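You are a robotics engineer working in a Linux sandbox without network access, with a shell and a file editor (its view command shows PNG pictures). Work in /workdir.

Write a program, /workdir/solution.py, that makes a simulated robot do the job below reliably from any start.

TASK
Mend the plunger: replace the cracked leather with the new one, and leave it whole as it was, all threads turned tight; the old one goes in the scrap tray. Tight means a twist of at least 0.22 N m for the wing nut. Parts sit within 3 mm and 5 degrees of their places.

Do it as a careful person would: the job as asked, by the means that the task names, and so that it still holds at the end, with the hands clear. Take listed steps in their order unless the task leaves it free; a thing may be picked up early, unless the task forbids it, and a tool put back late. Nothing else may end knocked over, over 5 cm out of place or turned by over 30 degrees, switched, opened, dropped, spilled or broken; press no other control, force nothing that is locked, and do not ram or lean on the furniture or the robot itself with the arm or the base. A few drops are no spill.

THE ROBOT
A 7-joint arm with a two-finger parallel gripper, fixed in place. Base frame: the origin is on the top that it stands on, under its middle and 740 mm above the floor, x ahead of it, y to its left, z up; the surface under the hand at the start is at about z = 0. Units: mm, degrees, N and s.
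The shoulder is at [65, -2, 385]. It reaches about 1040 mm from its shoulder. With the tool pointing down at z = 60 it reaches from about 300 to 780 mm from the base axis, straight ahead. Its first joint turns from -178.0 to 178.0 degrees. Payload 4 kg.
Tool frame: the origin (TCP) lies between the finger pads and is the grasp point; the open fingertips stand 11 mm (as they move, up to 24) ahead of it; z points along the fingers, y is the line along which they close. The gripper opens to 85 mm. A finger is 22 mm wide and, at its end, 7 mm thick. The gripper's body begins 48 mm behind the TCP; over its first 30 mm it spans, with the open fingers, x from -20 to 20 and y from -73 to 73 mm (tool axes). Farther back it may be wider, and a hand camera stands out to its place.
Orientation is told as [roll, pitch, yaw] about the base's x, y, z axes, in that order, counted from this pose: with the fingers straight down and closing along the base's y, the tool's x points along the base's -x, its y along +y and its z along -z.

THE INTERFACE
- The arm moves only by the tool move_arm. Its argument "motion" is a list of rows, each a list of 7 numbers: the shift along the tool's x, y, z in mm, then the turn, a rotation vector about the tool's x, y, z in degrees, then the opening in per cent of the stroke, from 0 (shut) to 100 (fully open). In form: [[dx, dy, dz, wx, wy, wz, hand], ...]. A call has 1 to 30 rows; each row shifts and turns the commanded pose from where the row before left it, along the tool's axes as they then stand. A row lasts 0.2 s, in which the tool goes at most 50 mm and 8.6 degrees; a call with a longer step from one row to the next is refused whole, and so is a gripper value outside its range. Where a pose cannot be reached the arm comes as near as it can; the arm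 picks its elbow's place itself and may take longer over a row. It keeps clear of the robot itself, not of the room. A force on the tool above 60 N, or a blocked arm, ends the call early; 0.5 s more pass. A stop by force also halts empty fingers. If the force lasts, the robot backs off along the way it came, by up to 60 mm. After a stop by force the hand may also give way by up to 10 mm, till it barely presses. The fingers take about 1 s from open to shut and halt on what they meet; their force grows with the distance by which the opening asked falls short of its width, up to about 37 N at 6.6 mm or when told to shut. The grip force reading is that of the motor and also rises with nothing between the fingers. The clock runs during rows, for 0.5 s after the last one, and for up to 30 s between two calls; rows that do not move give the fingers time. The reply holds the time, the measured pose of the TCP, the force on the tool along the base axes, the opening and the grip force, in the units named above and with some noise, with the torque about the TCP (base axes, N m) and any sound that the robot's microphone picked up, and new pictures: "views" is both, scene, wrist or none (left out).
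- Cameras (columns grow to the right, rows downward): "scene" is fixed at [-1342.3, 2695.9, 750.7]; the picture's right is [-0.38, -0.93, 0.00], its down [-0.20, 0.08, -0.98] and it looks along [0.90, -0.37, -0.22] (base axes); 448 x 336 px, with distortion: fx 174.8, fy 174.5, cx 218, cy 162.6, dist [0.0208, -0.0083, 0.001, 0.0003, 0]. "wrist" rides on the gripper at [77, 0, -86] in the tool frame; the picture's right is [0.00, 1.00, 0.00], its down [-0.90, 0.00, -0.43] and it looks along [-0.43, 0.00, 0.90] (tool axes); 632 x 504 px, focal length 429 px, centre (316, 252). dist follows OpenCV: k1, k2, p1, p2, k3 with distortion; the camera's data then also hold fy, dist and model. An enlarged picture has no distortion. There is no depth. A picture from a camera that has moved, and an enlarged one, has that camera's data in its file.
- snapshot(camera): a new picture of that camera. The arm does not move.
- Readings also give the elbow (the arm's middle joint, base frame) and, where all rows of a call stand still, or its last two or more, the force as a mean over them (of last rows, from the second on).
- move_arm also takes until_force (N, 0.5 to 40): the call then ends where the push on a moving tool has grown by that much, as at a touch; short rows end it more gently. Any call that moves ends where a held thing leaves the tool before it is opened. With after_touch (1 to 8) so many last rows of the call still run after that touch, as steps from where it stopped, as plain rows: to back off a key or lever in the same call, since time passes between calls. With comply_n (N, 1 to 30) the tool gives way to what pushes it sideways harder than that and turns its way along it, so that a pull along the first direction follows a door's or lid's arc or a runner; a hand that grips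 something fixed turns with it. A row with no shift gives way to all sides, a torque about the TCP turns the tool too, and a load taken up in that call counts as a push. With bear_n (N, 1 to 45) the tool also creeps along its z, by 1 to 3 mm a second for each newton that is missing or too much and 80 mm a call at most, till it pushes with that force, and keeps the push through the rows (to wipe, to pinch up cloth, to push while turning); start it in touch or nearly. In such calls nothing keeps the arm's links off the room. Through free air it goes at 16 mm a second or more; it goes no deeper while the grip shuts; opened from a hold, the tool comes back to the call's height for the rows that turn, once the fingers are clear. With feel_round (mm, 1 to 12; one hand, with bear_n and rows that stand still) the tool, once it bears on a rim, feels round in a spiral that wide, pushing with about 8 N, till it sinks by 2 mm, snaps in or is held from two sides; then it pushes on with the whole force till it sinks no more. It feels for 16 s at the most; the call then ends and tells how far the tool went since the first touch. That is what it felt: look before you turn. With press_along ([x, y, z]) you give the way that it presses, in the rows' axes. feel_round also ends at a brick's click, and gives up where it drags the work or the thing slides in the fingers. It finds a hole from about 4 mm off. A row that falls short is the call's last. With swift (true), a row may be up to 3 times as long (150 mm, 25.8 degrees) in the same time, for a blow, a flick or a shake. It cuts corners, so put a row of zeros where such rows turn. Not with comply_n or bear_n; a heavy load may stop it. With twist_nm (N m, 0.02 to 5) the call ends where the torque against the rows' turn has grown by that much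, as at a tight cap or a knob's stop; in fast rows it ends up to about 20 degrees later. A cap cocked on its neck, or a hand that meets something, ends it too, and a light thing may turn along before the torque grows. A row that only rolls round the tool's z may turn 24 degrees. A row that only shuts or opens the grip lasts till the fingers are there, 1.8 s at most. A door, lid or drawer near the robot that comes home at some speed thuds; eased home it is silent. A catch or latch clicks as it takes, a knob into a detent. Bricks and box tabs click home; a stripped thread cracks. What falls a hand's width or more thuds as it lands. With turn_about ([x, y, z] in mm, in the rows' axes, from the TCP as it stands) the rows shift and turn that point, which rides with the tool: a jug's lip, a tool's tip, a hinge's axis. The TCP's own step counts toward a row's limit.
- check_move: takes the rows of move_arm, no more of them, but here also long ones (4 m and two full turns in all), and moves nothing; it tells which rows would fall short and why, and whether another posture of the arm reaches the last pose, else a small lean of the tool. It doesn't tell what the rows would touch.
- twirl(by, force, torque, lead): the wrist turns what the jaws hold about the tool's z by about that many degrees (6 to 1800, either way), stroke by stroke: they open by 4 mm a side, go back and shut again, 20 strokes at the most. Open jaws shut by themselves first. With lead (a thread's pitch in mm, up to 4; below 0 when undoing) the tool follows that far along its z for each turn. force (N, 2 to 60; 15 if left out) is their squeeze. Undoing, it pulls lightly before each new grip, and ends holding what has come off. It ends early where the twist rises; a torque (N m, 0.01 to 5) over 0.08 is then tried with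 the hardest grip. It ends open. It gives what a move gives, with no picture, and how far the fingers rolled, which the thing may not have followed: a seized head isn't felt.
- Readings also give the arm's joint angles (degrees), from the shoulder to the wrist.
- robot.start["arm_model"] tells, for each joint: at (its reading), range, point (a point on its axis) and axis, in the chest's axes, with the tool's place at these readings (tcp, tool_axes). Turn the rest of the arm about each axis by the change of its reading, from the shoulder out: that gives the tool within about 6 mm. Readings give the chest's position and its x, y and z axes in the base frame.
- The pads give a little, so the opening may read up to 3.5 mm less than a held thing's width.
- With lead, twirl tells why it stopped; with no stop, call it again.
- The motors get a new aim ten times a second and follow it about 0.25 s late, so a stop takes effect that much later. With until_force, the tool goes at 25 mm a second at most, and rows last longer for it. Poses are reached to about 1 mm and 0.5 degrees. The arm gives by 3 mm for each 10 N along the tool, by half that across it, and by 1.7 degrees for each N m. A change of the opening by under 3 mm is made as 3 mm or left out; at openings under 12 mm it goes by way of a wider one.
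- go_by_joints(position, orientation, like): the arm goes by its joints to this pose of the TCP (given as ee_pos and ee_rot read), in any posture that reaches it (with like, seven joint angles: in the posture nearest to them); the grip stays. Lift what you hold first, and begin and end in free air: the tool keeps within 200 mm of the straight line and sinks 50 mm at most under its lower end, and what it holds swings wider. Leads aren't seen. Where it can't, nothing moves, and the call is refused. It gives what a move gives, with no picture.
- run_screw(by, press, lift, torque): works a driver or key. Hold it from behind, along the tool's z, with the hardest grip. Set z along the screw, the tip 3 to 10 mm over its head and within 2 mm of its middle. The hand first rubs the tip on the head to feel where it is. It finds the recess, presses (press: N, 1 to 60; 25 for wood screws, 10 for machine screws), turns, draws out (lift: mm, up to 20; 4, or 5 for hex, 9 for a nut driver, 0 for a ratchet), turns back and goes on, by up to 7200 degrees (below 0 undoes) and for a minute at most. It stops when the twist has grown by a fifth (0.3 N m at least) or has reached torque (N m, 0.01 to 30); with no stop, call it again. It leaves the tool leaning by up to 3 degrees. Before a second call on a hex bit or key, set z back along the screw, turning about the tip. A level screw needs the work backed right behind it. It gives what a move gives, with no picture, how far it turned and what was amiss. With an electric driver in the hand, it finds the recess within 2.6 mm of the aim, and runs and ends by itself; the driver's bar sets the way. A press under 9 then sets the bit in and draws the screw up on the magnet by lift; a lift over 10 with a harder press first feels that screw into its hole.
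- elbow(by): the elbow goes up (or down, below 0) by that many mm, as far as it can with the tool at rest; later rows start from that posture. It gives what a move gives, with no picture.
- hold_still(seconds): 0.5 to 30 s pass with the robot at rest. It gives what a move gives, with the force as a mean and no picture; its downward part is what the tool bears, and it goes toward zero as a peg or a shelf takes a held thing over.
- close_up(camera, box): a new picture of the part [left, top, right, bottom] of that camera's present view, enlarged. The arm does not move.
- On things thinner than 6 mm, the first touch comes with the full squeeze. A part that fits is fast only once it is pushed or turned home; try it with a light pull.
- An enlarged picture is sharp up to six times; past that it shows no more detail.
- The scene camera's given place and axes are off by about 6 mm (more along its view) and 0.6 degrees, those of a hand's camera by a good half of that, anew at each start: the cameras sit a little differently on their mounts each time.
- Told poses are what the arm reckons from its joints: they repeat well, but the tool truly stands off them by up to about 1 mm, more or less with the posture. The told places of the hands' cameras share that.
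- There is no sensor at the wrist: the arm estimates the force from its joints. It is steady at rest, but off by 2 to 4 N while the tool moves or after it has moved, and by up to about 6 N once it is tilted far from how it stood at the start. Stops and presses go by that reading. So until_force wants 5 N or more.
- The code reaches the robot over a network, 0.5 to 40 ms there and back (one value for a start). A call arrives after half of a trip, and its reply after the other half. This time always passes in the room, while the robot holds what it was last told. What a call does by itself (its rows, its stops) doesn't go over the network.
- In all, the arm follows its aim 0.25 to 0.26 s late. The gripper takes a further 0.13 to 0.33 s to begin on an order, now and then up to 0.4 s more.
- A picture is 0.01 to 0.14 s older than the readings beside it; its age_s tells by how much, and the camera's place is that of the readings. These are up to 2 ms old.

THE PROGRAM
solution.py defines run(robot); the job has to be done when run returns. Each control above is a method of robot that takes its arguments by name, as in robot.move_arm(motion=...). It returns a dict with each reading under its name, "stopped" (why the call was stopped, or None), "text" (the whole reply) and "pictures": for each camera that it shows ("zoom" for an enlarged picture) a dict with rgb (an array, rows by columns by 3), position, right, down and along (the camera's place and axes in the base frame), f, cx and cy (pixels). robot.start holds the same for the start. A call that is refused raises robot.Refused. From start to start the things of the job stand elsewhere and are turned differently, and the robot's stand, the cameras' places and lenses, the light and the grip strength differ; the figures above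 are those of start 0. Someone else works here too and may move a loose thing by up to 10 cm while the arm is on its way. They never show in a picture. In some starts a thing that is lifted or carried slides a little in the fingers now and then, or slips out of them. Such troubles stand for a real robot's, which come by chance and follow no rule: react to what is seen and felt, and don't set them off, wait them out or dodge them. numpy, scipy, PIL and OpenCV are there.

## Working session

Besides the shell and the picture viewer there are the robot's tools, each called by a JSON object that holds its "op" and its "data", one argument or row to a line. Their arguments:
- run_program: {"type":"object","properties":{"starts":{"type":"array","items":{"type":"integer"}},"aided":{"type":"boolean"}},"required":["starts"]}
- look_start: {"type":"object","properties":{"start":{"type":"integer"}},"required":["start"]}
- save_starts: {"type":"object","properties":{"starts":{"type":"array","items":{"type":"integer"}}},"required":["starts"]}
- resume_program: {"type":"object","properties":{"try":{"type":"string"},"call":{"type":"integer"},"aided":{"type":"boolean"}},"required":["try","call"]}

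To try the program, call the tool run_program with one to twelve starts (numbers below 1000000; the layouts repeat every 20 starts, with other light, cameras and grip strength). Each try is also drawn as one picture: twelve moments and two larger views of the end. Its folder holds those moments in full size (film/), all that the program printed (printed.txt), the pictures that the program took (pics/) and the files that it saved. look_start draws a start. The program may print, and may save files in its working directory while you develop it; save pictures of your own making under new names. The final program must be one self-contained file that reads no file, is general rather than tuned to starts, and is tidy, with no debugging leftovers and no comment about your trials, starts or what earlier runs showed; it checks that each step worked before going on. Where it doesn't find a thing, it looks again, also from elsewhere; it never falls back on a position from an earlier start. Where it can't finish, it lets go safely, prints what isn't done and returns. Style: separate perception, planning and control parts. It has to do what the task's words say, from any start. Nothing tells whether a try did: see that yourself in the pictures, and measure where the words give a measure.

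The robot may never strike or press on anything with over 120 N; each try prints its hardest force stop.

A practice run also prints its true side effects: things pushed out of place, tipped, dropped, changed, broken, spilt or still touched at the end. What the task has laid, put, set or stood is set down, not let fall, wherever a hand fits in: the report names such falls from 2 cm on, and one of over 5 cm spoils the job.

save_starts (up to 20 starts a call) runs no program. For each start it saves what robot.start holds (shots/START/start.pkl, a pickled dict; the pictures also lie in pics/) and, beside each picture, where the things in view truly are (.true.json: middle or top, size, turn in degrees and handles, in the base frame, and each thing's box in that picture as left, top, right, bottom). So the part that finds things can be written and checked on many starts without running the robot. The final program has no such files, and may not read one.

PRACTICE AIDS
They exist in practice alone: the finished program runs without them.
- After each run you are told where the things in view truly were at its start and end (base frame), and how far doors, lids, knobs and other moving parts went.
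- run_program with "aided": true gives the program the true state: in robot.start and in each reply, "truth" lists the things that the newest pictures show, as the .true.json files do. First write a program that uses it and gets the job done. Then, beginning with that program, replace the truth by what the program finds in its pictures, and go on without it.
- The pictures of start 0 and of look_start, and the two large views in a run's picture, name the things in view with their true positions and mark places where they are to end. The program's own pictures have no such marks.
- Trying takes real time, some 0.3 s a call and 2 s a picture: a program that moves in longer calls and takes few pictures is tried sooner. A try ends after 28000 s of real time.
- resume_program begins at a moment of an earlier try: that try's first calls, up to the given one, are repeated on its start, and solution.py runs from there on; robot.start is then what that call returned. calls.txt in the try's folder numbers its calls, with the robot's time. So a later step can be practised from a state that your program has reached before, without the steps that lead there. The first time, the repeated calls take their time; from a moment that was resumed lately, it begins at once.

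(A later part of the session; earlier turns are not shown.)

```bash
cd /workdir; cat dev/p3_plan.py dev/p4_ctl.py
```

```text
# ======================================================================== planning

SWINGS = range(-150, 151, 15)
LEANS = np.arange(-46, 64, 2)
LEANING_TOOLS = np.array([tool_pose((0, 0, 0), 0, lean) for lean in LEANS])


class Kinematics:
    """The arm in its plain posture: elbow up, wrist not flipped."""

    def __init__(self, start):
        chest = pose_of(start['chest position'])
        chest[:3, :3] = np.transpose(start['chest axes'])
        model = start['arm_model']
        points = placed(chest, np.array([*model['point'], model['tcp']]))
        self.shoulder = np.r_[points[0, :2], points[1, 2]]
        links = np.diff([self.shoulder, *points[[3, 5, 7]]], axis=0)
        self.upper_arm, self.forearm, self.hand = np.linalg.norm(links, axis=1)

    def posture(self, tools):
        """For a stack of tool poses: the joint angles, the elbows and the wrists."""
        fingers = tools[:, :3, 2]
        wrist = tools[:, :3, 3] - self.hand * fingers
        span = wrist - self.shoulder
        length, out = np.linalg.norm(span, axis=1), unit(span * (1, 1, 0))
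        upper, lower = self.upper_arm, self.forearm
        bend = np.arccos(np.clip((length ** 2 - upper ** 2 - lower ** 2) / (2 * upper * lower), -1, 1))
        lift = np.arccos(span[:, 2] / length) - np.arctan2(lower * np.sin(bend),
                                                          upper + lower * np.cos(bend))
        elbow = self.shoulder + upper * (np.sin(lift)[:, None] * out + np.cos(lift)[:, None] * UP)
        forearm = unit(wrist - elbow)
        hinge = unit(np.cross(forearm, fingers))
        joints = np.c_[bearing(out.T), np.degrees(np.c_[lift, 0 * lift, bend]),
                       angle_about(-forearm, np.cross(UP, out), hinge),
                       angle_about(hinge, forearm, fingers),
                       angle_about(-fingers, hinge, -tools[:, :3, 1])]
        return joints, elbow, wrist

    def strain(self, tools):
        """What each pose costs: near a joint's limit, the robot's body or a flip of the wrist."""
        joints, _, wrist = self.posture(tools)
        _, _, _, bend, roll, pitch, spin = abs(joints.T)
        inward = excess(240, np.hypot(*(wrist - self.shoulder).T[:2]))
        strain = (excess(25, bend) + 3 * excess(bend, 132) + excess(roll, 95) + excess(spin, 145)
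                  + 2 * excess(28, pitch) + 3 * excess(pitch, 105) + inward)
        return np.where(bend > 3, strain, np.inf)


def swing_of(pose):
    """The tool's yaw, counted from the one that puts the camera on the far side."""
    return wrapped(tool_angles(pose)[2] - bearing(pose[:3, 3]) - 180)


def yaw_at(position, swing):
    return bearing(position) + 180 + swing


def glide(start, goal):
    """Poses from start to goal that go round the robot's base and never wind up the wrist."""
    def polar(pose):
        x, y, z = pose[:3, 3]
        return np.r_[np.hypot(x, y), bearing((x, y)), z, tool_angles(pose)[:2], swing_of(pose)]

    first, last = polar(start), polar(goal)
    count = int(max(np.linalg.norm(goal[:3, 3] - start[:3, 3]) / 30,
                    np.linalg.norm((last - first)[3:] + (0, 0, last[1] - first[1])) / 7)) + 1
    return [tool_pose(radius * heading(around) + z * UP, around + 180 + swing, lean, roll)
            for radius, around, z, roll, lean, swing in np.linspace(first, last, count + 1)[1:]]


def hand_spheres(gap):
    """Centres and radii of balls that cover the hand, in the tool's frame."""
    tip, side = finger_reach(gap), gap / 2
    groups = [(lattice((-7, 7), (-side - 4, side + 4), (tip - 3, tip - 14, tip - 24)), 4),
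              (lattice((0,), (-side - 12, side + 12), (tip - 38,)), 13),
              (lattice((0,), (-side - 14, side + 14), (-42,)), 18),
              (lattice((0,), (-50, 0, 50), (-68,)), 23),
              (circle(42, -90, 8), 10),
              (lattice((0,), (0,), range(-115, -290, -40)), 50),
              (lattice((45, 85), (-15, 15), (-105,)), 27)]
    return (np.vstack([centres for centres, _ in groups]),
            np.concatenate([np.full(len(centres), radius) for centres, radius in groups]))


def finger_bottom(tools, gap):
    """The height of the fingertips' lowest corner."""
    corners = lattice((-11, 11), (-gap / 2, gap / 2), (finger_reach(gap),))
    return placed(tools, corners)[..., 2].min(-1)


def viewing_pose(target, distance, yaw, lean, dip):
    """The tool pose whose camera has the target dip degrees under the line of the fingers."""
    ray = np.array([-np.sin(np.radians(dip)), 0, np.cos(np.radians(dip))])
    tool = tool_pose((0, 0, 0), yaw, lean)
    return shifted(tool, target - placed(tool, (CAMERA_IN_TOOL + distance * ray)[None])[0])


def upright_pose(hold, position, yaw):
    """The tool pose that has the held part upright at the position."""
    tool = tool_pose((0, 0, 0), yaw)
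    turn = unit(np.cross((tool @ hold)[:3, 2], UP)) * tilt_of(tool @ hold)
    tool = twist_pose(np.r_[0, 0, 0, turn]) @ tool
    return shifted(tool, position - (tool @ hold)[:3, 3])


def resting_pose(part, hold, position, yaw, lean):
    """The tool pose that has the held part, or else the fingertips, down on the position."""
    tool = tool_pose((0, 0, 0), yaw, lean)
    bottom = min(part.lowest(tool @ hold), finger_bottom(tool, part.width(hold)))
    return shifted(tool, position - np.r_[part.centre(tool @ hold)[:2], bottom])


def lean_cost(lean):
    return .7 * excess(lean, 45) + .7 * excess(-30, lean) + .05 * abs(lean)


def rest_costs(part, hold):
    """For each of the leans, what it costs to let go of the held part like that.

    The part should end upright, or failing that on its side."""
    poses = LEANING_TOOLS @ hold
    tilts = tilt_of(poses)
    if part.reversible:
        tilts = np.minimum(tilts, 180 - tilts)
    falls = excess(part.lowest(poses), finger_bottom(LEANING_TOOLS, part.width(hold)))
    costs = np.where(tilts <= part.rights_itself, 4 * np.sqrt(tilts), 80 + 1.5 * abs(tilts - 90))
    return costs + lean_cost(LEANS) + 2 * falls


def rests(part, hold, spots):
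    """Options to set the held part down on one of the spots."""
    costs = rest_costs(part, hold)
    best, options = costs.argmin(), []
    leans = [k for k in range(best % 5, len(LEANS), 5) if costs[k] < costs[best] + 45]
    for (spot, cost), swing, k in itertools.product(spots, SWINGS[::2], leans):
        down = resting_pose(part, hold, spot, yaw_at(spot, swing), LEANS[k])
        lengthwise = abs((down @ hold)[:3, 2] @ heading(bearing(spot)))
        options.append(([raised(down, 65), raised(down, 3)],
                        cost + 4 * costs[k] + abs(swing) / 8 + 30 * lengthwise))
    return options


def working_grasps(part, pose, lift):
    """The grasps of an upright part that suit the work on the stud."""
    if part is NUT:
        yaws = [bearing(pose[:3, 0]) + half for half in (0, 180)]
    else:
        yaws = [yaw_at(pose[:3, 3], swing) for swing in SWINGS]
    back, up = part.grip
    options = []
    for yaw, lean in itertools.product(yaws, part.leans):
        grasp = tool_pose(pose[:3, 3] + back * heading(yaw) + up * UP, yaw, lean)
        options.append(([raised(grasp, lift), raised(grasp, lift / 2), grasp],
                        abs(swing_of(grasp)) / 8 + lean - part.leans[0]))
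    return options


def suits_stud(part, hold, gap):
    """Whether the part is held nearly enough as for the work on the stud."""
    tool = upright_pose(hold, np.zeros(3), 0)
    roll, lean, _ = tool_angles(tool)
    return (abs(roll) < 6 and part.leans[0] - 9 < lean < part.leans[-1] + 9
            and -3 < tool[2, 3] - part.grip[1] < 7 and np.hypot(*tool[:2, 3]) < 10
            and -9 * part.soft - 3 < gap - 2 * part.radius < 3)


def pinches(part, pose):
    """The level lines along which the fingers can close on a part: a point and the tool's yaw."""
    along, across, axis = pose[:3, :3].T
    if part is NUT:
        lines = [(along, 19), (across, 7), (axis, 7)]
    elif abs(axis[2]) > .98:
        lines = [(heading(angle), part.waist) for angle in range(0, 180, 15)]
    else:
        lines = [(unit(np.cross(axis, UP)), part.waist)] + [(axis, part.waist)] * (not part.soft)
    return [(pose[:3, 3] + z * axis, bearing(line) + side)
            for line, z in lines if abs(line[2]) < .45 for side in (90, -90)]


def rescue_grasps(part, pose, floor):
    """Grasps of a part in any attitude, rated by how well it can then be set down."""
    options = []
    for (point, yaw), lean, sink in itertools.product(pinches(part, pose), LEANS[::6], (14, 8)):
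        grasp = tool_pose((0, 0, 0), yaw, lean)
        width = part.width(inverse(grasp) @ pose)
        tip = placed(grasp, np.array([(-11 * np.clip(lean / 45, -1, 1), 0, finger_reach(width))]))[0]
        bottom = max(point[2] - sink, floor + .8)
        grasp = shifted(grasp, np.r_[(point - tip)[:2], bottom - finger_bottom(grasp, width)])
        cost = rest_costs(part, inverse(grasp) @ pose).min() + lean_cost(lean) + 14 - sink
        for way in (60 * UP, 30 * UP - 40 * grasp[:3, 2]):
            options.append(([shifted(grasp, way), shifted(grasp, way / 2), grasp],
                            cost + abs(swing_of(grasp)) / 8 + np.hypot(*way[:2]) / 10))
    return options


class Planner:
    """Knows what stands on the bench, and picks poses and routes that keep clear of it.

    An option is a list of tool poses that follow one another, together with its cost."""

    CELLS = lattice(np.arange(-300, 1110, 10), np.arange(-800, 1010, 10), (0,))

    def __init__(self, kinematics):
        self.kinematics = kinematics
        self.obstacles, self.hulls, self.shunned = {}, {}, []
        self.bare = self.occupied = None

    def note(self, name, points, hull=None):
        """Record an obstacle's points, and the corners of what it covers in a picture."""
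        self.obstacles[name] = cKDTree(points)
        if hull is not None:
            self.hulls[name] = hull

    def forget(self, name):
        self.obstacles.pop(name, None)
        self.hulls.pop(name, None)

    def note_leaflet(self, pose):
        wedge = lattice(np.linspace(-215, 215, 36), np.linspace(-100, 100, 21), range(0, 275, 10))
        _, y, z = wedge.T
        wedge = wedge[z <= np.minimum(1.76 * (y + 102), 6 * (104 - y))]
        self.note('leaflet', placed(pose, wedge), placed(pose, LEAFLET_FACE))

    def note_plunger(self, pose):
        plate = lattice(*(np.linspace(-half, half, 25) for half in PLATE_HALF), (PLATE_TOP,))
        self.note('stand', placed(pose, np.vstack(
            [plate] + [rectangle(32, 26, z, 8) for z in (20, 30, 40, 50)])))
        stack = placed(pose, np.vstack(
            [circle(26, z, 12) for z in range(65, 170, 10)] + [circle(5, STUD_TIP, 4)]))
        self.note('stack', stack, stack)

    def note_tray(self, pose):
        self.note('tray', placed(pose, np.vstack(
            [rectangle(*TRAY_HALF, z, 6) for z in (8, 16, TRAY_HEIGHT)])))

    def map_bench(self, views):
        """Whatever was not seen as bare bench, and is nothing known, counts as a low obstacle."""
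        bare = np.zeros(len(self.CELLS), bool)
        for view in views:
            mask = cv2.erode(view.mask('bench').astype(np.uint8), np.ones((5, 5))) > 0
            bare |= view.lookup(mask, self.CELLS)
        self.bare, self.occupied = cKDTree(self.CELLS[bare]), cKDTree(self.CELLS[~bare])
        known = cKDTree(np.vstack([tree.data for tree in self.obstacles.values()]) * (1, 1, 0))
        unknown = ~bare & (known.query(self.CELLS, distance_upper_bound=50)[0] > 48)
        self.note('clutter', self.CELLS[unknown] + 20 * UP)

    def on_bench(self, point):
        """Whether the point is over the part of the bench that was surveyed and is in reach."""
        return 160 < np.hypot(*point[:2]) < 1000 and self.bare.query(point * (1, 1, 0))[0] < 70

    def clearance(self, points, ignore=()):
        """Each point's distance from the nearest obstacle, up to 100."""
        distances = [tree.query(points, distance_upper_bound=100)[0]
                     for name, tree in self.obstacles.items() if name not in ignore]
        return np.min(distances, 0).clip(0, 100)

    def room(self, tools, gap, load=None, ignore=()):
        """For each tool pose, how far the forearm, the hand and its load are from the obstacles."""
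        centres, radii = hand_spheres(gap)
        if load is not None:
            centres, radii = np.vstack([centres, load]), np.r_[radii, np.zeros(len(load))]
        _, elbow, wrist = self.kinematics.posture(tools)
        forearm = wrist[:, None] + np.arange(0, .8, .2)[:, None] * (elbow - wrist)[:, None]
        return np.minimum((self.clearance(placed(tools, centres), ignore) - radii).min(1),
                          self.clearance(forearm, ignore).min(1) - 55)

    def ranked(self, options, gap, load=None, ignore=()):
        """The pose lists of the options that are clear and in reach, the best first."""
        paths = np.array([poses for poses, _ in options])
        tools = paths.reshape(-1, 4, 4)
        room = self.room(tools, gap, load, ignore).reshape(len(paths), -1).min(1)
        costs = np.array([cost for _, cost in options]) + 2 * excess(20, room) + 6 * excess(6, room)
        costs += self.kinematics.strain(tools).reshape(len(paths), -1).max(1)
        for failed in self.shunned:
            away = inverse(failed) @ paths[:, -1]
            turned = np.trace(away[:, :3, :3], axis1=1, axis2=2) < 1 + 2 * np.cos(np.radians(20))
            costs += 30 * (~turned & (np.linalg.norm(away[:, :3, 3], axis=1) < 15))
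        return [list(paths[k]) for k in np.argsort(costs) if room[k] > 1 and np.isfinite(costs[k])]

    def routes(self, start, goal, gap, load=None):
        """Clear routes from start to goal, the best first."""
        top = max(start[2, 3], goal[2, 3])
        plans = [[start, goal]]
        for z in [top] + [z for z in (120, 170, 220, 270, 330, 400) if z > top + 15]:
            first, last = (raised(pose, z - pose[2, 3]) for pose in (start, goal))
            upright = [tool_pose(pose[:3, 3], tool_angles(pose)[2]) for pose in (first, last)]
            plans += [[start, first, last, goal], [start, first, *upright, last, goal]]
        least = min(8, self.room(np.array([start, goal]), gap, load).min() - 1.5)
        rated = []
        for plan in plans:
            route = [pose for a, b in zip(plan, plan[1:]) if abs(a - b).max() > .02
                     for pose in glide(a, b)] or [goal]
            room = self.room(np.array(route), gap, load)
            strain = self.kinematics.strain(np.array(route)).clip(0, 200)
            if room.min() >= least:
                rated.append((np.sum(1 + excess(25, room) ** 2 / 30 + strain / 8), route))
        return [route for _, route in sorted(rated, key=lambda rating: rating[0])]

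    def viewpoints(self, start, target, distance, dip, leans, earlier=()):
        """Options to see the target along a clear line, unlike that of the earlier views."""
        options = []
        for swing, lean in itertools.product(SWINGS[::2], leans):
            tool = viewing_pose(target, distance, yaw_at(target, swing), lean, dip)
            ray = unit(placed(tool, CAMERA_IN_TOOL[None])[0] - target)
            hidden = excess(18, self.clearance(target + np.arange(60, 220, 15)[:, None] * ray).min())
            alike = [excess(ray @ unit(view.eye - target), .85) for view in earlier]
            turn = np.linalg.norm(twist_of(inverse(start) @ tool)[3:])
            options.append(([tool], turn / 10 + abs(swing) / 15 + 6 * hidden + 500 * sum(alike)))
        return options

    def parking_spots(self, near):
        """A few bare spots with room for the hand, well inside the bench, the handiest first."""
        reach = np.hypot(self.CELLS[:, 0], self.CELLS[:, 1])
        spots = self.CELLS[(reach > 400) & (reach < 720)]
        room = self.occupied.query(spots)[0]
        for name, tree in self.obstacles.items():
            distance = cKDTree(tree.data * (1, 1, 0)).query(spots)[0]
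            room = np.minimum(room, distance - (40 if name == 'leaflet' else 0))
        costs = (np.linalg.norm(spots[:, :2] - near[:2], axis=1) + 4 * excess(85, room)
                 + excess(180, self.obstacles['clutter'].query(spots)[0]) / 2
                 + excess(500, np.hypot(spots[:, 0], spots[:, 1])) / 2)
        chosen = []
        for k in np.argsort(costs):
            if room[k] > 50 and all(np.linalg.norm(spots[k] - spot) > 45 for spot, _ in chosen):
                chosen.append((spots[k], costs[k] / 5))
                if len(chosen) == 12:
                    break
        return chosen


# ========================================================================= control

STROKE = 85.


class Arm:
    """Moves the tool through poses. Every move starts from the measured pose."""

    def __init__(self, robot):
        self.robot, self.reading = robot, robot.start
        self.opening = self.gap

    @property
    def pose(self):
        roll, lean, yaw = self.reading['ee_rot']
        return tool_pose(self.reading['ee_pos'], yaw, lean, roll)

    @property
    def joints(self):
        return np.array(self.reading['joint angles'])

    @property
    def gap(self):
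        return self.reading['finger_gap']

    @property
    def empty(self):
        """Whether the fingers have come to the opening asked, with nothing to stop them."""
        return self.gap < self.opening + 1.5

    @property
    def twist(self):
        """The torque on the tool about the vertical."""
        return self.reading['moment'][2]

    def off(self, pose):
        """The tool's distance and angle from the pose."""
        move = twist_of(inverse(self.pose) @ pose)
        return np.linalg.norm(move[:3]), np.linalg.norm(move[3:])

    def rows(self, poses, step, turn):
        """Rows of at most this shift and turn that lead through the poses."""
        rows, here = [], self.pose
        for pose in poses:
            move = twist_of(inverse(here) @ pose)
            count = int(max(np.linalg.norm(move[:3]) / step, np.linalg.norm(move[3:]) / turn)) + 1
            for share in np.arange(1, count + 1) / count:
                rows.append(twist_of(inverse(twist_pose(move * (share - 1 / count)))
                                     @ twist_pose(move * share)))
            here = pose
        return rows

    def motion(self, rows):
        hand = float(np.clip(100 * self.opening / STROKE, 0, 100))
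        return [[*map(float, row), hand] for row in rows]

    def run(self, rows, **options):
        """Run the rows; returns whether something stopped them."""
        for first in range(0, len(rows), 30):
            try:
                self.reading = self.robot.move_arm(motion=self.motion(rows[first:first + 30]),
                                                   **options)
            except self.robot.Refused as refusal:
                raise Trouble(f'a move was refused: {refusal}') from refusal
            reason = self.reading['stopped']
            if reason and 'held thing' in reason:
                raise Trouble('it slipped out of the fingers')
            if reason:
                return True
        return False

    def follow(self, poses, step=35.):
        if self.run(self.rows(poses, step, 8)):
            raise Trouble(f"the arm met something ({self.reading['stopped']})")

    def can_follow(self, poses):
        rows = self.rows(poses[::-(len(poses) // 30 + 1)][::-1], 500, 90)
        try:
            return 'fall short' not in self.robot.check_move(motion=self.motion(rows))['text']
        except self.robot.Refused:
            return False

    def go_toward(self, goal):
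        """Glide toward the goal, as far as the arm can go."""
        route = glide(self.pose, goal)
        while route and not self.can_follow(route):
            route.pop()
        self.follow(route)

    def rise(self, height):
        self.go_toward(raised(self.pose, excess(height, self.pose[2, 3])))

    def settle(self, pose, within):
        for _ in range(3):
            if max(self.off(pose)) < within:
                return
            self.follow([pose], step=15)

    def approach(self, pose):
        """Go gently toward the pose; returns whether a touch ended the move."""
        return self.run(self.rows([pose], 5, 8), until_force=7)

    def wait(self, rows=2):
        self.run([np.zeros(6)] * rows)

    def grip(self, opening):
        self.opening = opening
        self.wait()

    def roll(self, angle, rise=0., rate=20., **options):
        """Turn the upright tool about its own axis, anticlockwise from above."""
        count = int(abs(angle) / rate) + 1
        return self.run([np.array([0, 0, -rise, 0, 0, -angle]) / count] * count, **options)

    def feel_round(self, width):
        """Press down lightly and circle till the load sinks."""
        down = (-UP @ self.pose[:3, :3]).tolist()
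        self.run([np.zeros(6)] * 5, bear_n=6, press_along=down, feel_round=width)

    def jump(self, pose, joints):
        """Go by the joints, in free air, to the pose in the posture nearest to these."""
        try:
            self.reading = self.robot.go_by_joints(
                position=pose[:3, 3].tolist(), orientation=tool_angles(pose).tolist(),
                like=joints.tolist())
        except self.robot.Refused:
            return False
        return max(self.off(pose)) < 5

    def raise_elbow(self):
        """Bring the elbow back up where it has swung far to one side."""
        if abs(self.joints[2]) > 35:
            with contextlib.suppress(self.robot.Refused):
                self.reading = self.robot.elbow(by=250)

    def picture(self):
        return self.robot.snapshot(camera='wrist')['pictures']['wrist']
```

```bash
cd /workdir; sed -n 1,330p dev/p5_job.py
```

```text
# ========================================================================= the job

OLD_STACK = (OLD_LEATHER, RING, CAGE, NUT)
NEW_STACK = (NEW_LEATHER, RING, CAGE, NUT)
PITCH = 1.5
NUT_LOOSE = 152.        # the height of the nut's underside where its thread begins
TIGHT = .9              # well over the twist asked for, as the reading can be 0.35 off
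SEATED = 2.2            # how far over its seat a part may be measured
GOOD_FIT, FAIR_FIT = .45, .33   # shares of a part's edges that are met in the picture
HIGH = 470.             # the hand clears everything on the bench at this height


class Job:
    """Looks at how things stand, does the next thing that is needed, and checks it."""

    def __init__(self, robot):
        self.arm = Arm(robot)
        self.kinematics = Kinematics(robot.start)
        self.planner = Planner(self.kinematics)
        self.bench = self.mount = self.plunger = self.tray = None
        self.poses, self.unsure = {}, set()
        self.part = self.hold = None
        self.goal = self.hover = None
        self.swing = 0.
        self.jammed = self.tight = False

    # ------------------------------------------------------------ what is known

    @property
    def axis(self):
        return self.plunger[:3, 3]

    @property
    def load(self):
        return None if self.hold is None else placed(self.hold, self.part.body)

    def off_axis(self, pose):
        return np.hypot(*(pose[:2, 3] - self.axis[:2]))

    def on_stud(self, pose):
        return self.off_axis(pose) < 6 and NEW_LEATHER.seat - 8 < pose[2, 3] < STUD_TIP + 3

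    def floor_at(self, point):
        for pose, half, z in ((self.tray, TRAY_HALF, TRAY_FLOOR),
                              (self.plunger, PLATE_HALF, PLATE_TOP)):
            if np.all(abs(placed(inverse(pose), point[None])[0, :2]) < half):
                return z
        return 0.

    def in_place(self, part):
        pose = self.poses[part]
        if part is OLD_LEATHER:
            points = abs(placed(inverse(self.tray) @ pose, part.body))
            return np.all(points[:, :2] < np.add(TRAY_HALF, 3)) and points[:, 2].min() < 10
        seated = not self.jammed if part is NUT else pose[2, 3] < part.seat + SEATED
        return self.on_stud(pose) and seated

    def settled(self, part, pose):
        """A loose part's pose, put right where it is nearly upright or nearly on the floor."""
        if part is RING and tilt_of(pose) > 90:
            pose = overturned(part, pose)
        if tilt_of(pose) < 7:
            pose = pose_of(part.centre(pose) - part.middle, (0, 0, bearing(pose[:3, 0])))
        height = part.lowest(pose) - self.floor_at(part.centre(pose))
        return raised(pose, -height) if abs(height) < 5 else pose

    def remember(self, part, pose):
        self.unsure.discard(part)
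        self.planner.forget(part.name)
        if not self.on_stud(pose):
            pose = self.settled(part, pose)
            self.planner.note(part.name, placed(pose, part.body), placed(pose, 1.1 * part.body))
        self.poses[part] = pose

    # ------------------------------------------------------------ getting about

    def travel(self, poses):
        """Go to the first of the poses if the way there, and on through the rest, is open."""
        for route in self.planner.routes(self.arm.pose, poses[0], self.arm.gap, self.load)[:3]:
            if self.arm.can_follow(route + poses[1:]):
                self.hover = None
                self.arm.follow(route)
                self.arm.raise_elbow()
                self.arm.settle(poses[0], within=1.5)
                return max(self.arm.off(poses[0])) < 3
        return False

    def reach(self, options, what, gap=None, ignore=()):
        """Go to the first pose of the best option that works; returns that option's poses."""
        self.arm.raise_elbow()
        for _ in range(2):
            for poses in self.planner.ranked(options, gap or self.arm.gap, self.load, ignore)[:8]:
                self.goal = poses[-1]
                if self.travel(poses):
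                    self.hover = poses[0]
                    return poses
                self.planner.shunned.append(self.goal)
            self.unflip()
        raise NoWay(f'there is no clear way to {what}')

    def back_off(self):
        """Return the way the hand came down, without turning."""
        shift = 30 * UP if self.hover is None else (self.hover - self.arm.pose)[:3, 3]
        if np.hypot(*shift[:2]) < 10:
            shift = max(shift[2], 0) * UP
        self.arm.follow([shifted(self.arm.pose, shift)], step=10)

    def unflip(self):
        """Bring a flipped shoulder or wrist back to the plain posture, high over the bench."""
        _, _, shoulder, _, roll, pitch, _ = self.arm.joints
        if abs(shoulder) < 110 and abs(roll) < 130 and pitch > 0:
            return
        around, self.hover = bearing(self.arm.pose[:3, 3]), None
        self.arm.rise(HIGH)
        upright = tool_pose((0, 0, 0), around + 180 + swing_of(self.arm.pose))
        for outward in (35, 50):
            pose = shifted(twist_pose(np.r_[0, 0, 0, outward * heading(around - 90)]) @ upright,
                           600 * heading(around) + HIGH * UP)
            self.arm.go_toward(pose)
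            if self.arm.jump(pose, self.kinematics.posture(pose[None])[0][0]):
                return

    def look(self, without=()):
        """A view from where the hand is, with the things named left out of it."""
        view = View(self.arm.picture(), self.arm.pose, self.arm.gap, self.bench, self.mount)
        for name in self.planner.hulls.keys() & set(without):
            view.leave_out(self.planner.hulls[name])
        return view

    def look_at(self, target, distance, leans=(-10, 5, 22, 38, 55), earlier=(), without=()):
        dip = 25 if self.hold is None else 9
        self.reach(self.planner.viewpoints(self.arm.pose, target, distance, dip, leans, earlier),
                   'a viewpoint')
        return self.look(without)

    def views_round(self, spot, distance, without):
        """Views of the spot, and then of the bench farther and farther round it."""
        spot = spot * (1, 1, 0)
        targets = [(spot, distance), (spot, 520)]
        targets += [(spot + away * heading(angle), 520)
                    for away, step in ((220, 60), (480, 40)) for angle in range(0, 360, step)]
        for target, distance in targets:
            if self.planner.on_bench(target):
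                with contextlib.suppress(NoWay):
                    yield self.look_at(target, distance, without=without)

    # ------------------------------------------------------------ finding things

    def sweep(self, arounds, lean):
        """Pictures from high up, along an arc round the robot."""
        shots = []
        for around in arounds:
            goal = viewing_pose(590 * heading(around) + 640 * UP, 0, around + 180, lean, 0)
            if shots or not self.arm.jump(goal, self.kinematics.posture(goal[None])[0][0]):
                self.arm.go_toward(goal)
            shots.append((self.arm.picture(), self.arm.pose, self.arm.gap))
        return shots

    def survey(self):
        """Find the plunger, the tray, the new leather and what is in the way."""
        self.arm.opening = STROKE
        self.arm.rise(HIGH)
        shots = []
        for arounds, lean in (((45, 70, 20, -5, -30), 26), ((-30, 0, 30, 60, 90), 45),
                              ((120, 95, 60, 30, 0, -30, -60, -90), 12)):
            shots += self.sweep(arounds, lean)
            self.bench = bench_colour([picture for picture, _, _ in shots])
            views = [View(*shot, self.bench) for shot in shots]
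            found = [best_of(search([view], shape) for view in views)
                     for shape in (PLUNGER, TRAY, LEATHER_ON_BENCH)]
            if all(score > .75 for _, score in found):
                break
        else:
            raise Trouble('the plunger, the tray or the new leather is not to be seen')
        self.plunger, self.tray, leather = (pose for pose, _ in found)
        leaflet = find_leaflet(views)
        if leaflet is not None:
            self.planner.note_leaflet(leaflet)
        self.planner.note_plunger(self.plunger)
        self.planner.note_tray(self.tray)
        self.remember(NEW_LEATHER, leather)
        self.planner.map_bench(views)

    def measure_plunger(self):
        """Look at the plunger from all round, to fix its axis and the camera's mount."""
        def over(z, swing, lean=0):
            return tool_pose(self.axis + z * UP, yaw_at(self.axis, swing), lean)

        options = [([over(300, swing, 20)] + [over(170, swing + s) for s in range(-110, 111, 55)],
                    abs(swing) / 3) for swing in range(-30, 31, 10)]
        self.swing = swing_of(self.reach(options, 'the plunger', ignore=('stack',))[0])
        views = [self.look()]
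        for stations in (((215, 100), (250, 0), (215, -100), (205, 0)), ((240, 50), (240, -50))):
            for z, swing in stations:
                self.arm.follow(glide(self.arm.pose, over(z, self.swing + swing)))
                self.arm.wait()
                views.append(self.look())
            result = calibrate(views, self.plunger)
            if result is not None:
                self.mount, self.plunger = result
                self.planner.note_plunger(self.plunger)
                for part in OLD_STACK:
                    self.remember(part, raised(self.plunger, part.seat))
                return
        raise Trouble('the plunger cannot be measured')

    def find_tray(self):
        for view in self.views_round(self.tray[:3, 3], 340, self.planner.hulls):
            if self.hold is not None:
                view.leave_out(placed(self.arm.pose, self.load))
            pose, score = search([view], TRAY)
            if score > .88:
                self.tray = pose
                return self.planner.note_tray(pose)
        raise Trouble('the scrap tray is not to be found')

    def find_on_stud(self, part):
        """Look from the side for the part on the stud; returns whether it is there."""
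        views = []
        for _ in range(2):
            views.append(self.look_at(self.axis + 130 * UP, 220, (-15, -5, 10), views))
            heights = np.arange(part.seat, STUD_TIP + 1, 3)
            pose, fit = part_on_stud(views[-1], part, self.plunger, heights)
            if fit > GOOD_FIT:
                self.remember(part, pose)
                return True
        return False

    def find(self, part):
        """Look for a part that may have fallen or been moved, round where it last was."""
        last, tried = self.poses[part], [self.axis + 1000 * UP]
        self.planner.forget(part.name)
        self.arm.grip(STROKE)
        if self.off_axis(last) < 50 and last[2, 3] > 60 and self.find_on_stud(part):
            return
        beside = self.planner.hulls.keys() - {'leaflet'}
        for view in self.views_round(last[:3, 3], 380, self.planner.hulls):
            spots = filter(self.planner.on_bench, spots_of(view, part))
            for spot in sorted(spots, key=lambda spot: np.linalg.norm(spot - last[:3, 3]))[:4]:
                if np.linalg.norm(tried - spot, axis=1).min() < 25:
                    continue
                tried.append(spot)
                views = []
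                with contextlib.suppress(NoWay):
                    for _ in range(3):
                        views.append(self.look_at(spot, 230, earlier=views, without=beside))
                pose, fit = fallen_part(views + [view] * (len(views) < 2), part, spot)
                if fit > GOOD_FIT:
                    return self.remember(part, pose)
        raise Trouble('it is not to be found')

    # ------------------------------------------------------------ holding parts

    def lower_empty(self, grasp):
        for _ in range(3):
            if not self.arm.approach(grasp):
                return self.arm.settle(grasp, within=.6)
            if self.arm.off(grasp)[0] < 3:
                return
        raise Trouble('the open fingers met something on the way down')

    def close_on(self, pose):
        """Grip the part, which is at this pose between the open fingers."""
        self.arm.grip(self.part.squeeze)
        hold = inverse(self.arm.pose) @ pose
        if self.arm.empty or not -9 < self.arm.gap - self.part.width(hold) < 3:
            raise Trouble('the fingers did not close on it')
        sides = placed(hold, self.part.body)[:, 1]
        self.hold = shifted(hold, (0, -(sides.min() + sides.max()) / 2, 0))
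        self.planner.forget(self.part.name)

    def check_hold(self):
        """See whether the part has slid in the fingers; returns its pose."""
        if self.arm.empty:
            raise Trouble('it is no longer in the fingers')
        hold, fit = part_in_hand(self.look(), self.part, self.hold, self.arm.gap)
        slide = twist_of(inverse(self.hold) @ hold)
        if fit > GOOD_FIT and (np.linalg.norm(slide[:3]) > 2 or np.linalg.norm(slide[3:]) > 3.5):
            self.hold = hold
        return self.arm.pose @ self.hold

    def open_hand(self):
        if self.hold is not None:
            self.poses[self.part], self.hold = self.arm.pose @ self.hold, None
        self.arm.grip(self.part.opening)

    def let_go(self):
        """Release the part, draw back and see whether it has stayed as it was put."""
        self.open_hand()
        self.back_off()
        part, pose = self.part, self.poses[self.part]
        if self.on_stud(pose):
            pose, fit = part_on_stud(self.look(), part, self.plunger, pose[2, 3] + np.r_[-3, 0])
            if fit > GOOD_FIT and (part is NUT or pose[2, 3] < part.seat + SEATED):
                self.remember(part, pose)
        elif tilt_of(self.settled(part, pose)) < 1:
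            pose, fit = settle_part(self.look(), part, self.settled(part, pose), 6)
            if fit > GOOD_FIT:
                self.remember(part, pose)

    def free_hand(self):
        """After a mishap: set down what is still in the fingers, and draw the hand back."""
        self.arm.wait(6)
        if self.hold is None or self.arm.empty or (
                self.part is NUT and self.on_stud(self.arm.pose @ self.hold)):
            self.open_hand()
            self.back_off()
        else:
            self.back_off()
            self.park()

    # ------------------------------------------------------------ on the bench

    def pick_up(self):
        """Take the part from the bench, looking again on the way down.

        Returns false if it turns out to lie otherwise, so that the plan is stale."""
        part, pose = self.part, self.poses[self.part]
        floor = min(part.lowest(pose), self.floor_at(part.centre(pose)))
        options = [(poses, cost + 90) for poses, cost in rescue_grasps(part, pose, floor)]
        if tilt_of(pose) < 1 and part is not OLD_LEATHER:
            options += working_grasps(part, pose, 65)
        self.arm.grip(part.opening)
        _, halfway, grasp = self.reach(options, 'it', ignore=(part.name,))
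        seen, fit = settle_part(self.look(), part, pose, 14)
        if fit < FAIR_FIT:
            raise Trouble('it is not where it was')
        move = seen @ inverse(pose)
        if np.linalg.norm(part.centre(seen) - part.centre(pose)) < 6 and tilt_of(move) < 5:
            self.arm.follow([move @ halfway], step=15)
```

```bash
cd /workdir; sed -n 331,620p dev/p5_job.py; cat dev/p9_dev.py dev/x5.py
```

```text
            self.lower_empty(move @ grasp)
            last, fit = settle_part(self.look(), part, seen, 4)
            if fit < GOOD_FIT or np.linalg.norm(part.centre(last) - part.centre(seen)) < 2.5:
                self.close_on(last if fit > GOOD_FIT else seen)
                self.back_off()
                self.check_hold()
                return True
            self.back_off()
            seen = last
        self.remember(part, seen)
        return False

    def set_down(self, spots, what):
        """Lower the held part onto the best of the spots till it touches, and let go."""
        part = self.part
        for _ in range(3):
            hold = self.hold
            hover, _ = self.reach(rests(part, hold, spots), what, part.opening)
            self.check_hold()
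            if self.hold is hold:
                break
        spot, (_, lean, yaw) = part.centre(hover @ hold) * (1, 1, 0), tool_angles(hover)
        down = resting_pose(part, self.hold, spot + self.floor_at(spot) * UP, yaw, lean)
        self.arm.follow([raised(down, 22)], step=15)
        for _ in range(3):
            self.arm.approach(raised(down, -4))
            if self.arm.pose[2, 3] < down[2, 3] + 2.5:
                break
        if self.arm.pose[2, 3] > down[2, 3] + 9:
            self.planner.note(f'something at {spot}', circle(part.span, 10, centre=spot))
            raise Trouble(f'something is in the way at {what}')
        self.let_go()

    def park(self):
        self.set_down(self.planner.parking_spots(self.arm.pose[:3, 3]), 'a free spot')

    def scrap(self):
        self.find_tray()
        self.set_down([(self.tray[:3, 3] + TRAY_FLOOR * UP, 0)], 'the tray')
        self.find_tray()

    # ------------------------------------------------------------ on the stud

    def take_off_stud(self):
        pose = self.poses[self.part]
        self.arm.grip(self.part.opening)
        options = working_grasps(self.part, pose, STUD_TIP + 22 - pose[2, 3])
        *_, grasp = self.reach(options, 'the stud', ignore=('stack',))
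        self.lower_empty(grasp)
        self.close_on(pose)
        self.back_off()
        self.check_hold()

    def slide_on(self):
        """Slide the held part down the stud, turned as it was before if that is easy."""
        part = self.part
        rest = NUT_LOOSE if part is NUT else part.seat
        as_before = bearing(self.plunger[:3, 0]) - bearing(
            (upright_pose(self.hold, self.axis, 0) @ self.hold)[:3, 0])
        options = []
        for yaw in [yaw_at(self.axis, swing) for swing in SWINGS] + [as_before] * (part is CAGE):
            down = upright_pose(self.hold, self.axis + rest * UP, yaw)
            options.append(([raised(down, STUD_TIP + 22 - rest), down],
                            abs(swing_of(down)) / 8 - 10 * (yaw == as_before)))
        hover, _ = self.reach(options, 'the stud', part.opening, ignore=('stack', 'stand'))
        for _ in range(4):
            self.check_hold()
            if not suits_stud(part, self.hold, self.arm.gap):
                raise Trouble('it has slid too far in the fingers')
            above = self.axis + (STUD_TIP + 5) * UP
            self.arm.settle(upright_pose(self.hold, above, tool_angles(hover)[2]), within=.3)
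            if self.work_down(rest):
                return self.let_go()
            self.back_off()
        raise Trouble('it does not go onto the stud')

    def work_down(self, rest):
        """Lower the part, feeling round where it catches; returns whether it got home."""
        pose = self.arm.pose @ self.hold
        for _ in range(5):
            self.arm.approach(raised(self.arm.pose, rest - 3 - (self.arm.pose @ self.hold)[2, 3]))
            pose = self.check_hold()
            if pose[2, 3] < rest + 1.7 or tilt_of(pose) > 8 or self.off_axis(pose) > 4.5:
                break
            self.arm.feel_round(4 if pose[2, 3] > STUD_TIP - 6 else 2)
        return pose[2, 3] < rest + (1.7 if self.part is NUT else 4.5)

    # ------------------------------------------------------------ the wing nut

    def see_nut(self, height):
        for attempt in range(3):
            heights = height + np.arange(-2, 2.1, 2) * (1 + attempt)
            pose, fit = part_on_stud(self.look(), NUT, self.plunger, heights)
            if fit > .4:
                self.poses[NUT] = pose
                return pose
            self.arm.roll(-20 * np.sign(swing_of(self.arm.pose)))
        raise Trouble('it is not to be seen on the stud')

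    def come_to_nut(self):
        self.arm.grip(NUT.opening)
        hover = tool_pose(self.axis + (STUD_TIP + 48) * UP, yaw_at(self.axis, self.swing))
        self.reach([([hover, raised(hover, -35)], 0)], 'the stud', ignore=('stack',))
        return self.see_nut(self.poses[NUT][2, 3])

    def grip_nut(self, nut, way):
        """Take the nut across its hub, as far back as the wrist's stroke allows.

        way is 1 to undo and -1 to screw down. Returns how far the wrist can then turn."""
        end = yaw_at(self.axis, self.swing + 90 * way)
        stroke = (way * (end - bearing(nut[:3, 0])) - 30) % 180 + 30
        grasp = tool_pose(self.axis + (nut[2, 3] + NUT.grip[1]) * UP, end - way * stroke)
        turn = swing_of(grasp) - swing_of(self.arm.pose)
        if abs(turn) > 8:
            self.arm.roll(turn)
        if self.arm.pose[2, 3] > grasp[2, 3] + 6:
            self.arm.settle(raised(grasp, self.arm.pose[2, 3] - grasp[2, 3]), within=1)
            self.lower_empty(grasp)
        self.arm.settle(grasp, within=.6)
        self.close_on(nut)
        return stroke

    def swing_back(self, way):
        self.open_hand()
        self.arm.roll(self.swing - 90 * way - swing_of(self.arm.pose), rate=23)

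    def unscrew(self):
        """Undo the nut in half turns till a light pull lifts it."""
        nut, self.tight = self.come_to_nut(), False
        for _ in range(24):
            stroke = self.grip_nut(nut, 1)
            rise = PITCH * stroke / 360
            self.arm.roll(stroke, rise, rate=15 if nut[2, 3] < NUT.seat + 1 else 20)
            height = nut[2, 3] + rise
            if height > NUT_LOOSE - PITCH / 2:
                before = self.arm.pose
                held_back = self.arm.approach(raised(before, 5))
                if not held_back and self.check_hold()[2, 3] > height + 3:
                    self.jammed = False
                    self.back_off()
                    self.check_hold()
                    return
                self.arm.follow([before])
            self.swing_back(1)
            nut = self.see_nut(height)
        raise Trouble('it does not come off')

    def screw_down(self):
        """Run the nut down in half turns and tighten it on its seat."""
        nut, stops = self.come_to_nut(), 0
        for _ in range(24):
            stroke = self.grip_nut(nut, -1)
            drop = PITCH * stroke / 360
            seating = nut[2, 3] - drop < NUT.seat + 1.6
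            push = 1. * (nut[2, 3] > NUT_LOOSE - 1)
            met = self.arm.roll(-stroke, -drop - push, rate=8 if seating else 18, twist_nm=.45)
            if met and seating and self.tighten():
                self.tight = True
                return self.let_go()
            stops = stops + 1 if met and not seating else 0
            if stops == 3:
                break
            self.swing_back(-1)
            nut = self.see_nut(nut[2, 3] - drop / 2)
        self.jammed = True
        self.unsure.add(CAGE)
        raise Trouble('it does not run down to its seat')

    def tighten(self):
        """Turn on in small steps; returns whether the nut came to hold the full twist."""
        while swing_of(self.arm.pose) > self.swing - 120:
            if self.arm.twist > TIGHT:
                return True
            self.arm.roll(-5, rate=3)
        return False

    # ------------------------------------------------------------ the order of work

    def remove(self):
        """Take the part off the stud, or from where it fell, and put it away."""
        if not self.on_stud(self.poses[self.part]):
            if not self.pick_up():
                return
        elif self.part is NUT:
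            self.unscrew()
        else:
            self.take_off_stud()
        if self.part is OLD_LEATHER:
            self.scrap()
        else:
            self.park()

    def add(self):
        """Put the part on the stud; if it lies badly for that, set it down better first."""
        if self.pick_up():
            if suits_stud(self.part, self.hold, self.arm.gap):
                self.slide_on()
            else:
                self.park()

    def next_step(self):
        """The part to deal with next and what to do with it; None once the job is done."""
        stack = sorted((part for part, pose in self.poses.items() if self.on_stud(pose)),
                       key=lambda part: self.poses[part][2, 3])
        if not all(part is wanted and self.in_place(part) for part, wanted in zip(stack, NEW_STACK)):
            return stack[-1], self.remove
        if not self.in_place(OLD_LEATHER):
            return OLD_LEATHER, self.remove
        if len(stack) < len(NEW_STACK):
            return NEW_STACK[len(stack)], self.add
        return None if self.tight else (NUT, self.screw_down)

    def get_bearings(self):
        for _ in range(3):
            try:
                self.unflip()
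                self.survey()
                return self.measure_plunger()
            except Trouble as trouble:
                print(f'Trouble finding the work: {trouble}.')
                self.planner = Planner(self.kinematics)
        raise Trouble('the work cannot be made out')

    def work(self):
        self.get_bearings()
        mishap, troubles = False, collections.Counter()
        for _ in range(50):
            try:
                if mishap:
                    self.free_hand()
                    mishap = False
                self.unflip()
                while self.unsure:
                    self.part = next(iter(self.unsure))
                    self.find(self.part)
                step = self.next_step()
                if step is None:
                    return
                self.part, action = step
                self.unsure.add(self.part)
                action()
            except Trouble as trouble:
                print(f'Trouble with the {self.part.name}: {trouble}.')
                self.planner.shunned.append(self.goal)
                mishap = True
                troubles[self.part, str(trouble)] += 1
                if max(troubles.values()) > 6:
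                    break
        raise Trouble('too much went wrong')

    def withdraw(self):
        """Leave the hand empty and well clear of the work."""
        for _ in range(3):
            with contextlib.suppress(Trouble):
                if self.hold is not None or not self.arm.empty:
                    self.free_hand()
                self.arm.rise(300)
                return

    def left_to_do(self):
        def placed_right(part):
            return self.mount is not None and part not in self.unsure and self.in_place(part)

        done = {'the cracked leather is not in the scrap tray': placed_right(OLD_LEATHER),
                **{f'the {part.name} is not in its place': placed_right(part) for part in NEW_STACK},
                'the wing nut is not tightened': self.tight}
        return [task for task, is_done in done.items() if not is_done]


def run(robot):
    job = Job(robot)
    try:
        job.work()
    except Trouble as trouble:
        print(f'Giving up: {trouble}.')
    job.withdraw()
    left = job.left_to_do()
    print('Not done: ' + '; '.join(left) + '.' if left else 'The plunger is mended.')


# ---- dev logging
import time as _time, traceback as _tb, pickle as _pk
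np.set_printoptions(precision=2, suppress=True, linewidth=220)
_LOG = open('log.txt', 'w', buffering=1)
_S = dict(depth=0, job=None, truth={}, shots=[])
def _log(*a):
    j = _S['job']
    print('%6.1f' % (j.arm.reading['t'] if j else 0), '  ' * _S['depth'] + ' '.join(map(str, a)), file=_LOG)
def _fmt(x):
    if isinstance(x, np.ndarray) and x.shape == (4, 4):
        return 'P(%s tilt %.1f yaw %.0f)' % (x[:3, 3], tilt_of(x), bearing(x[:3, 0]))
    if isinstance(x, (float, np.floating)): return '%.2f' % x
    if isinstance(x, Part): return x.name
    if isinstance(x, tuple) and len(x) < 4: return '(' + ', '.join(map(_fmt, x)) + ')'
    if isinstance(x, (list, View, Shape)): return '.'
    return str(x).replace('\n', '')[:90]
def _truth(part):
    t = _S['truth'].get(part.name)
    return '' if t is None else 'TRUE %s z0 %s yaw %s tilt %s' % (t['centre'][:2], t['foot_top_z'][0], t['yaw'], t['tilt'])
def _state():
    r = _S['job'].arm.reading
    return '%s %s F%s Mz %s gap %s/%.0f J%s' % (r['ee_pos'], r['ee_rot'], r['ft_force'], r['moment'][2], r['finger_gap'], r['gripper_force'], [round(x) for x in r['joint angles']])
def _wrap_method(cls, name, state=False):
    f = getattr(cls, name, None)
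    if f is None: return
    def g(self, *a, **k):
        if not state: _log('>', name, *map(_fmt, a), _S['job'].part.name if name in ('add', 'remove') else '')
        _S['depth'] += 1
        try: r = f(self, *a, **k)
        except Exception as e:
            _log('!!', name, repr(e)); raise
        finally: _S['depth'] -= 1
        if state: _log(name, *map(_fmt, a), k or '', '->', _fmt(r), _state())
        return r
    setattr(cls, name, g)
def _wrap_function(name):
    f = globals().get(name)
    if f is None: return
    def g(*a, **k):
        t = _time.process_time(); r = f(*a, **k); extra = ''
        if name == 'part_in_hand':
            extra = 'slide %s world %s' % (twist_of(r[0] @ inverse(a[2]))[[4]].round(1).tolist() + (r[0][:3, 3] - a[2][:3, 3]).round(1).tolist(), _fmt(a[0].tool @ r[0]))
        if name == 'calibrate' and r: extra = twist_of(r[0])
        part = [x for x in a if isinstance(x, Part)]
        _log('=', name, '#%d' % len(_S['shots']), *map(_fmt, part), _fmt(r), extra, *map(_truth, part), '%.1fs' % (_time.process_time() - t))
        return r
    globals()[name] = g
for _n in ('survey', 'measure_plunger', 'reach', 'find_tray', 'find_on_stud', 'find', 'let_go', 'free_hand', 'pick_up', 'set_down', 'take_off_stud', 'slide_on', 'work_down', 'unscrew', 'screw_down', 'tighten', 'remove', 'add', 'remember', 'withdraw'): _wrap_method(Job, _n)
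for _n in ('travel',): _wrap_method(Job, _n, True)
for _n in ('approach', 'feel_round', 'roll', 'grip', 'jump'): _wrap_method(Arm, _n, True)
for _n in ('calibrate', 'settle_part', 'part_on_stud', 'part_in_hand', 'find_leaflet', 'fallen_part', 'spots_of'): _wrap_function(_n)
_init = Job.__init__
def _i(self, robot):
    _init(self, robot); _S['job'] = self
    _go, _check = robot.go_by_joints, robot.check_move
    def go(**k):
        try: return _go(**k)
        except robot.Refused as e: _log('REFUSED', str(e)[:300]); raise
    def check(**k):
        r = _check(**k)
        if 'fall short' in r['text']: _log('SHORT', r['text'].replace('\n', ' ')[:260])
        return r
    try: robot.go_by_joints, robot.check_move = go, check
    except Exception as e: _log('cannot wrap', e)
Job.__init__ = _i
def _picture(self):
    r = self.robot.snapshot(camera='wrist'); t = r.get('truth') or []
    _S['truth'] = {x['name']: x for x in t}; j = _S['job']
    _S['shots'].append(dict(t=self.reading['t'], tool=self.pose, gap=self.gap, truth=_S['truth'], held=j.part and j.part.name, hold=j.hold, position=r['pictures']['wrist']['position']))
    return r['pictures']['wrist']
Arm.picture = _picture
_arun = Arm.run
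def _r(self, rows, **o):
    try: return _arun(self, rows, **o)
    finally:
        ex = [x for x in self.reading['text'].split('\n') if x.split(':')[0] not in ('t','ee_pos','ee_rot','ft_force','moment','finger_gap','gripper_force','elbow','chest position','chest axes','pictures','truth','joint angles','mean force') and not x.startswith('joints allow')]
        if ex: _log('~', ' | '.join(ex)[:230])
Arm.run = _r
_run = run
def run(robot):
    try: _run(robot); print('END', _S['job'].arm.reading['t'])
    except Exception as e:
        open('tb.txt','w').write(_tb.format_exc()); print('EXC', repr(e)[:200])
    j = _S['job']
    _pk.dump(dict(shots=_S['shots'], bench=j.bench, mount=j.mount, plunger=j.plunger), open('shots.pkl', 'wb'))


# fault injection (practice only)
_follow = Arm.follow
_I = dict(todo=None)
def _f(self, poses, step=35.):
    j = _S['job']
    if _I['todo'] is None:
        r = self.robot.start
        _I['rng'] = rng = np.random.default_rng(int(abs(r['ee_pos'][0] * 10 + r['pictures']['wrist']['rgb'].sum())))
        names = [p.name for p in (NUT, CAGE, RING, OLD_LEATHER, NEW_LEATHER)]
        _I['todo'] = {n: rng.integers(0, 3 if 'leather' in n else 6) for n in rng.choice(names, 3, replace=False, p=(.27, .12, .17, .2, .24))}
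    rng, todo = _I['rng'], _I['todo']
    if j.hold is not None and j.part.name in todo and poses and self.off(poses[-1])[0] > 30:
        todo[j.part.name] -= 1
        if todo[j.part.name] < 0:
            del todo[j.part.name]
            rows = self.rows(poses, 12, 8)
            k = rng.integers(len(rows) // 3, len(rows)) + 1
            self.run(rows[:k])
            low = j.part.lowest(self.pose @ j.hold)
            if (low > 165 or low > 50 and j.off_axis(self.pose) > 120) and rng.random() < .7:
                t = rng.normal(size=3) * (1, 1, 0); t = unit(t) * rng.uniform(10, 30)
                self.run(self.rows([self.pose @ twist_pose(np.r_[0, 0, 0, t])], 30, 8))
            keep = self.opening
            self.grip(70)
            if low < 45: self.run(self.rows([raised(self.pose, 40)], 30, 8))
            self.grip(keep)
            print('DROP', j.part.name, (self.pose @ j.hold)[:3, 3].round(), '%.0f' % j.off_axis(self.pose @ j.hold))
            _log('DROP', j.part.name)
            raise Trouble('it slipped out of the fingers')
    return _follow(self, poses, step)
Arm.follow = _f
```

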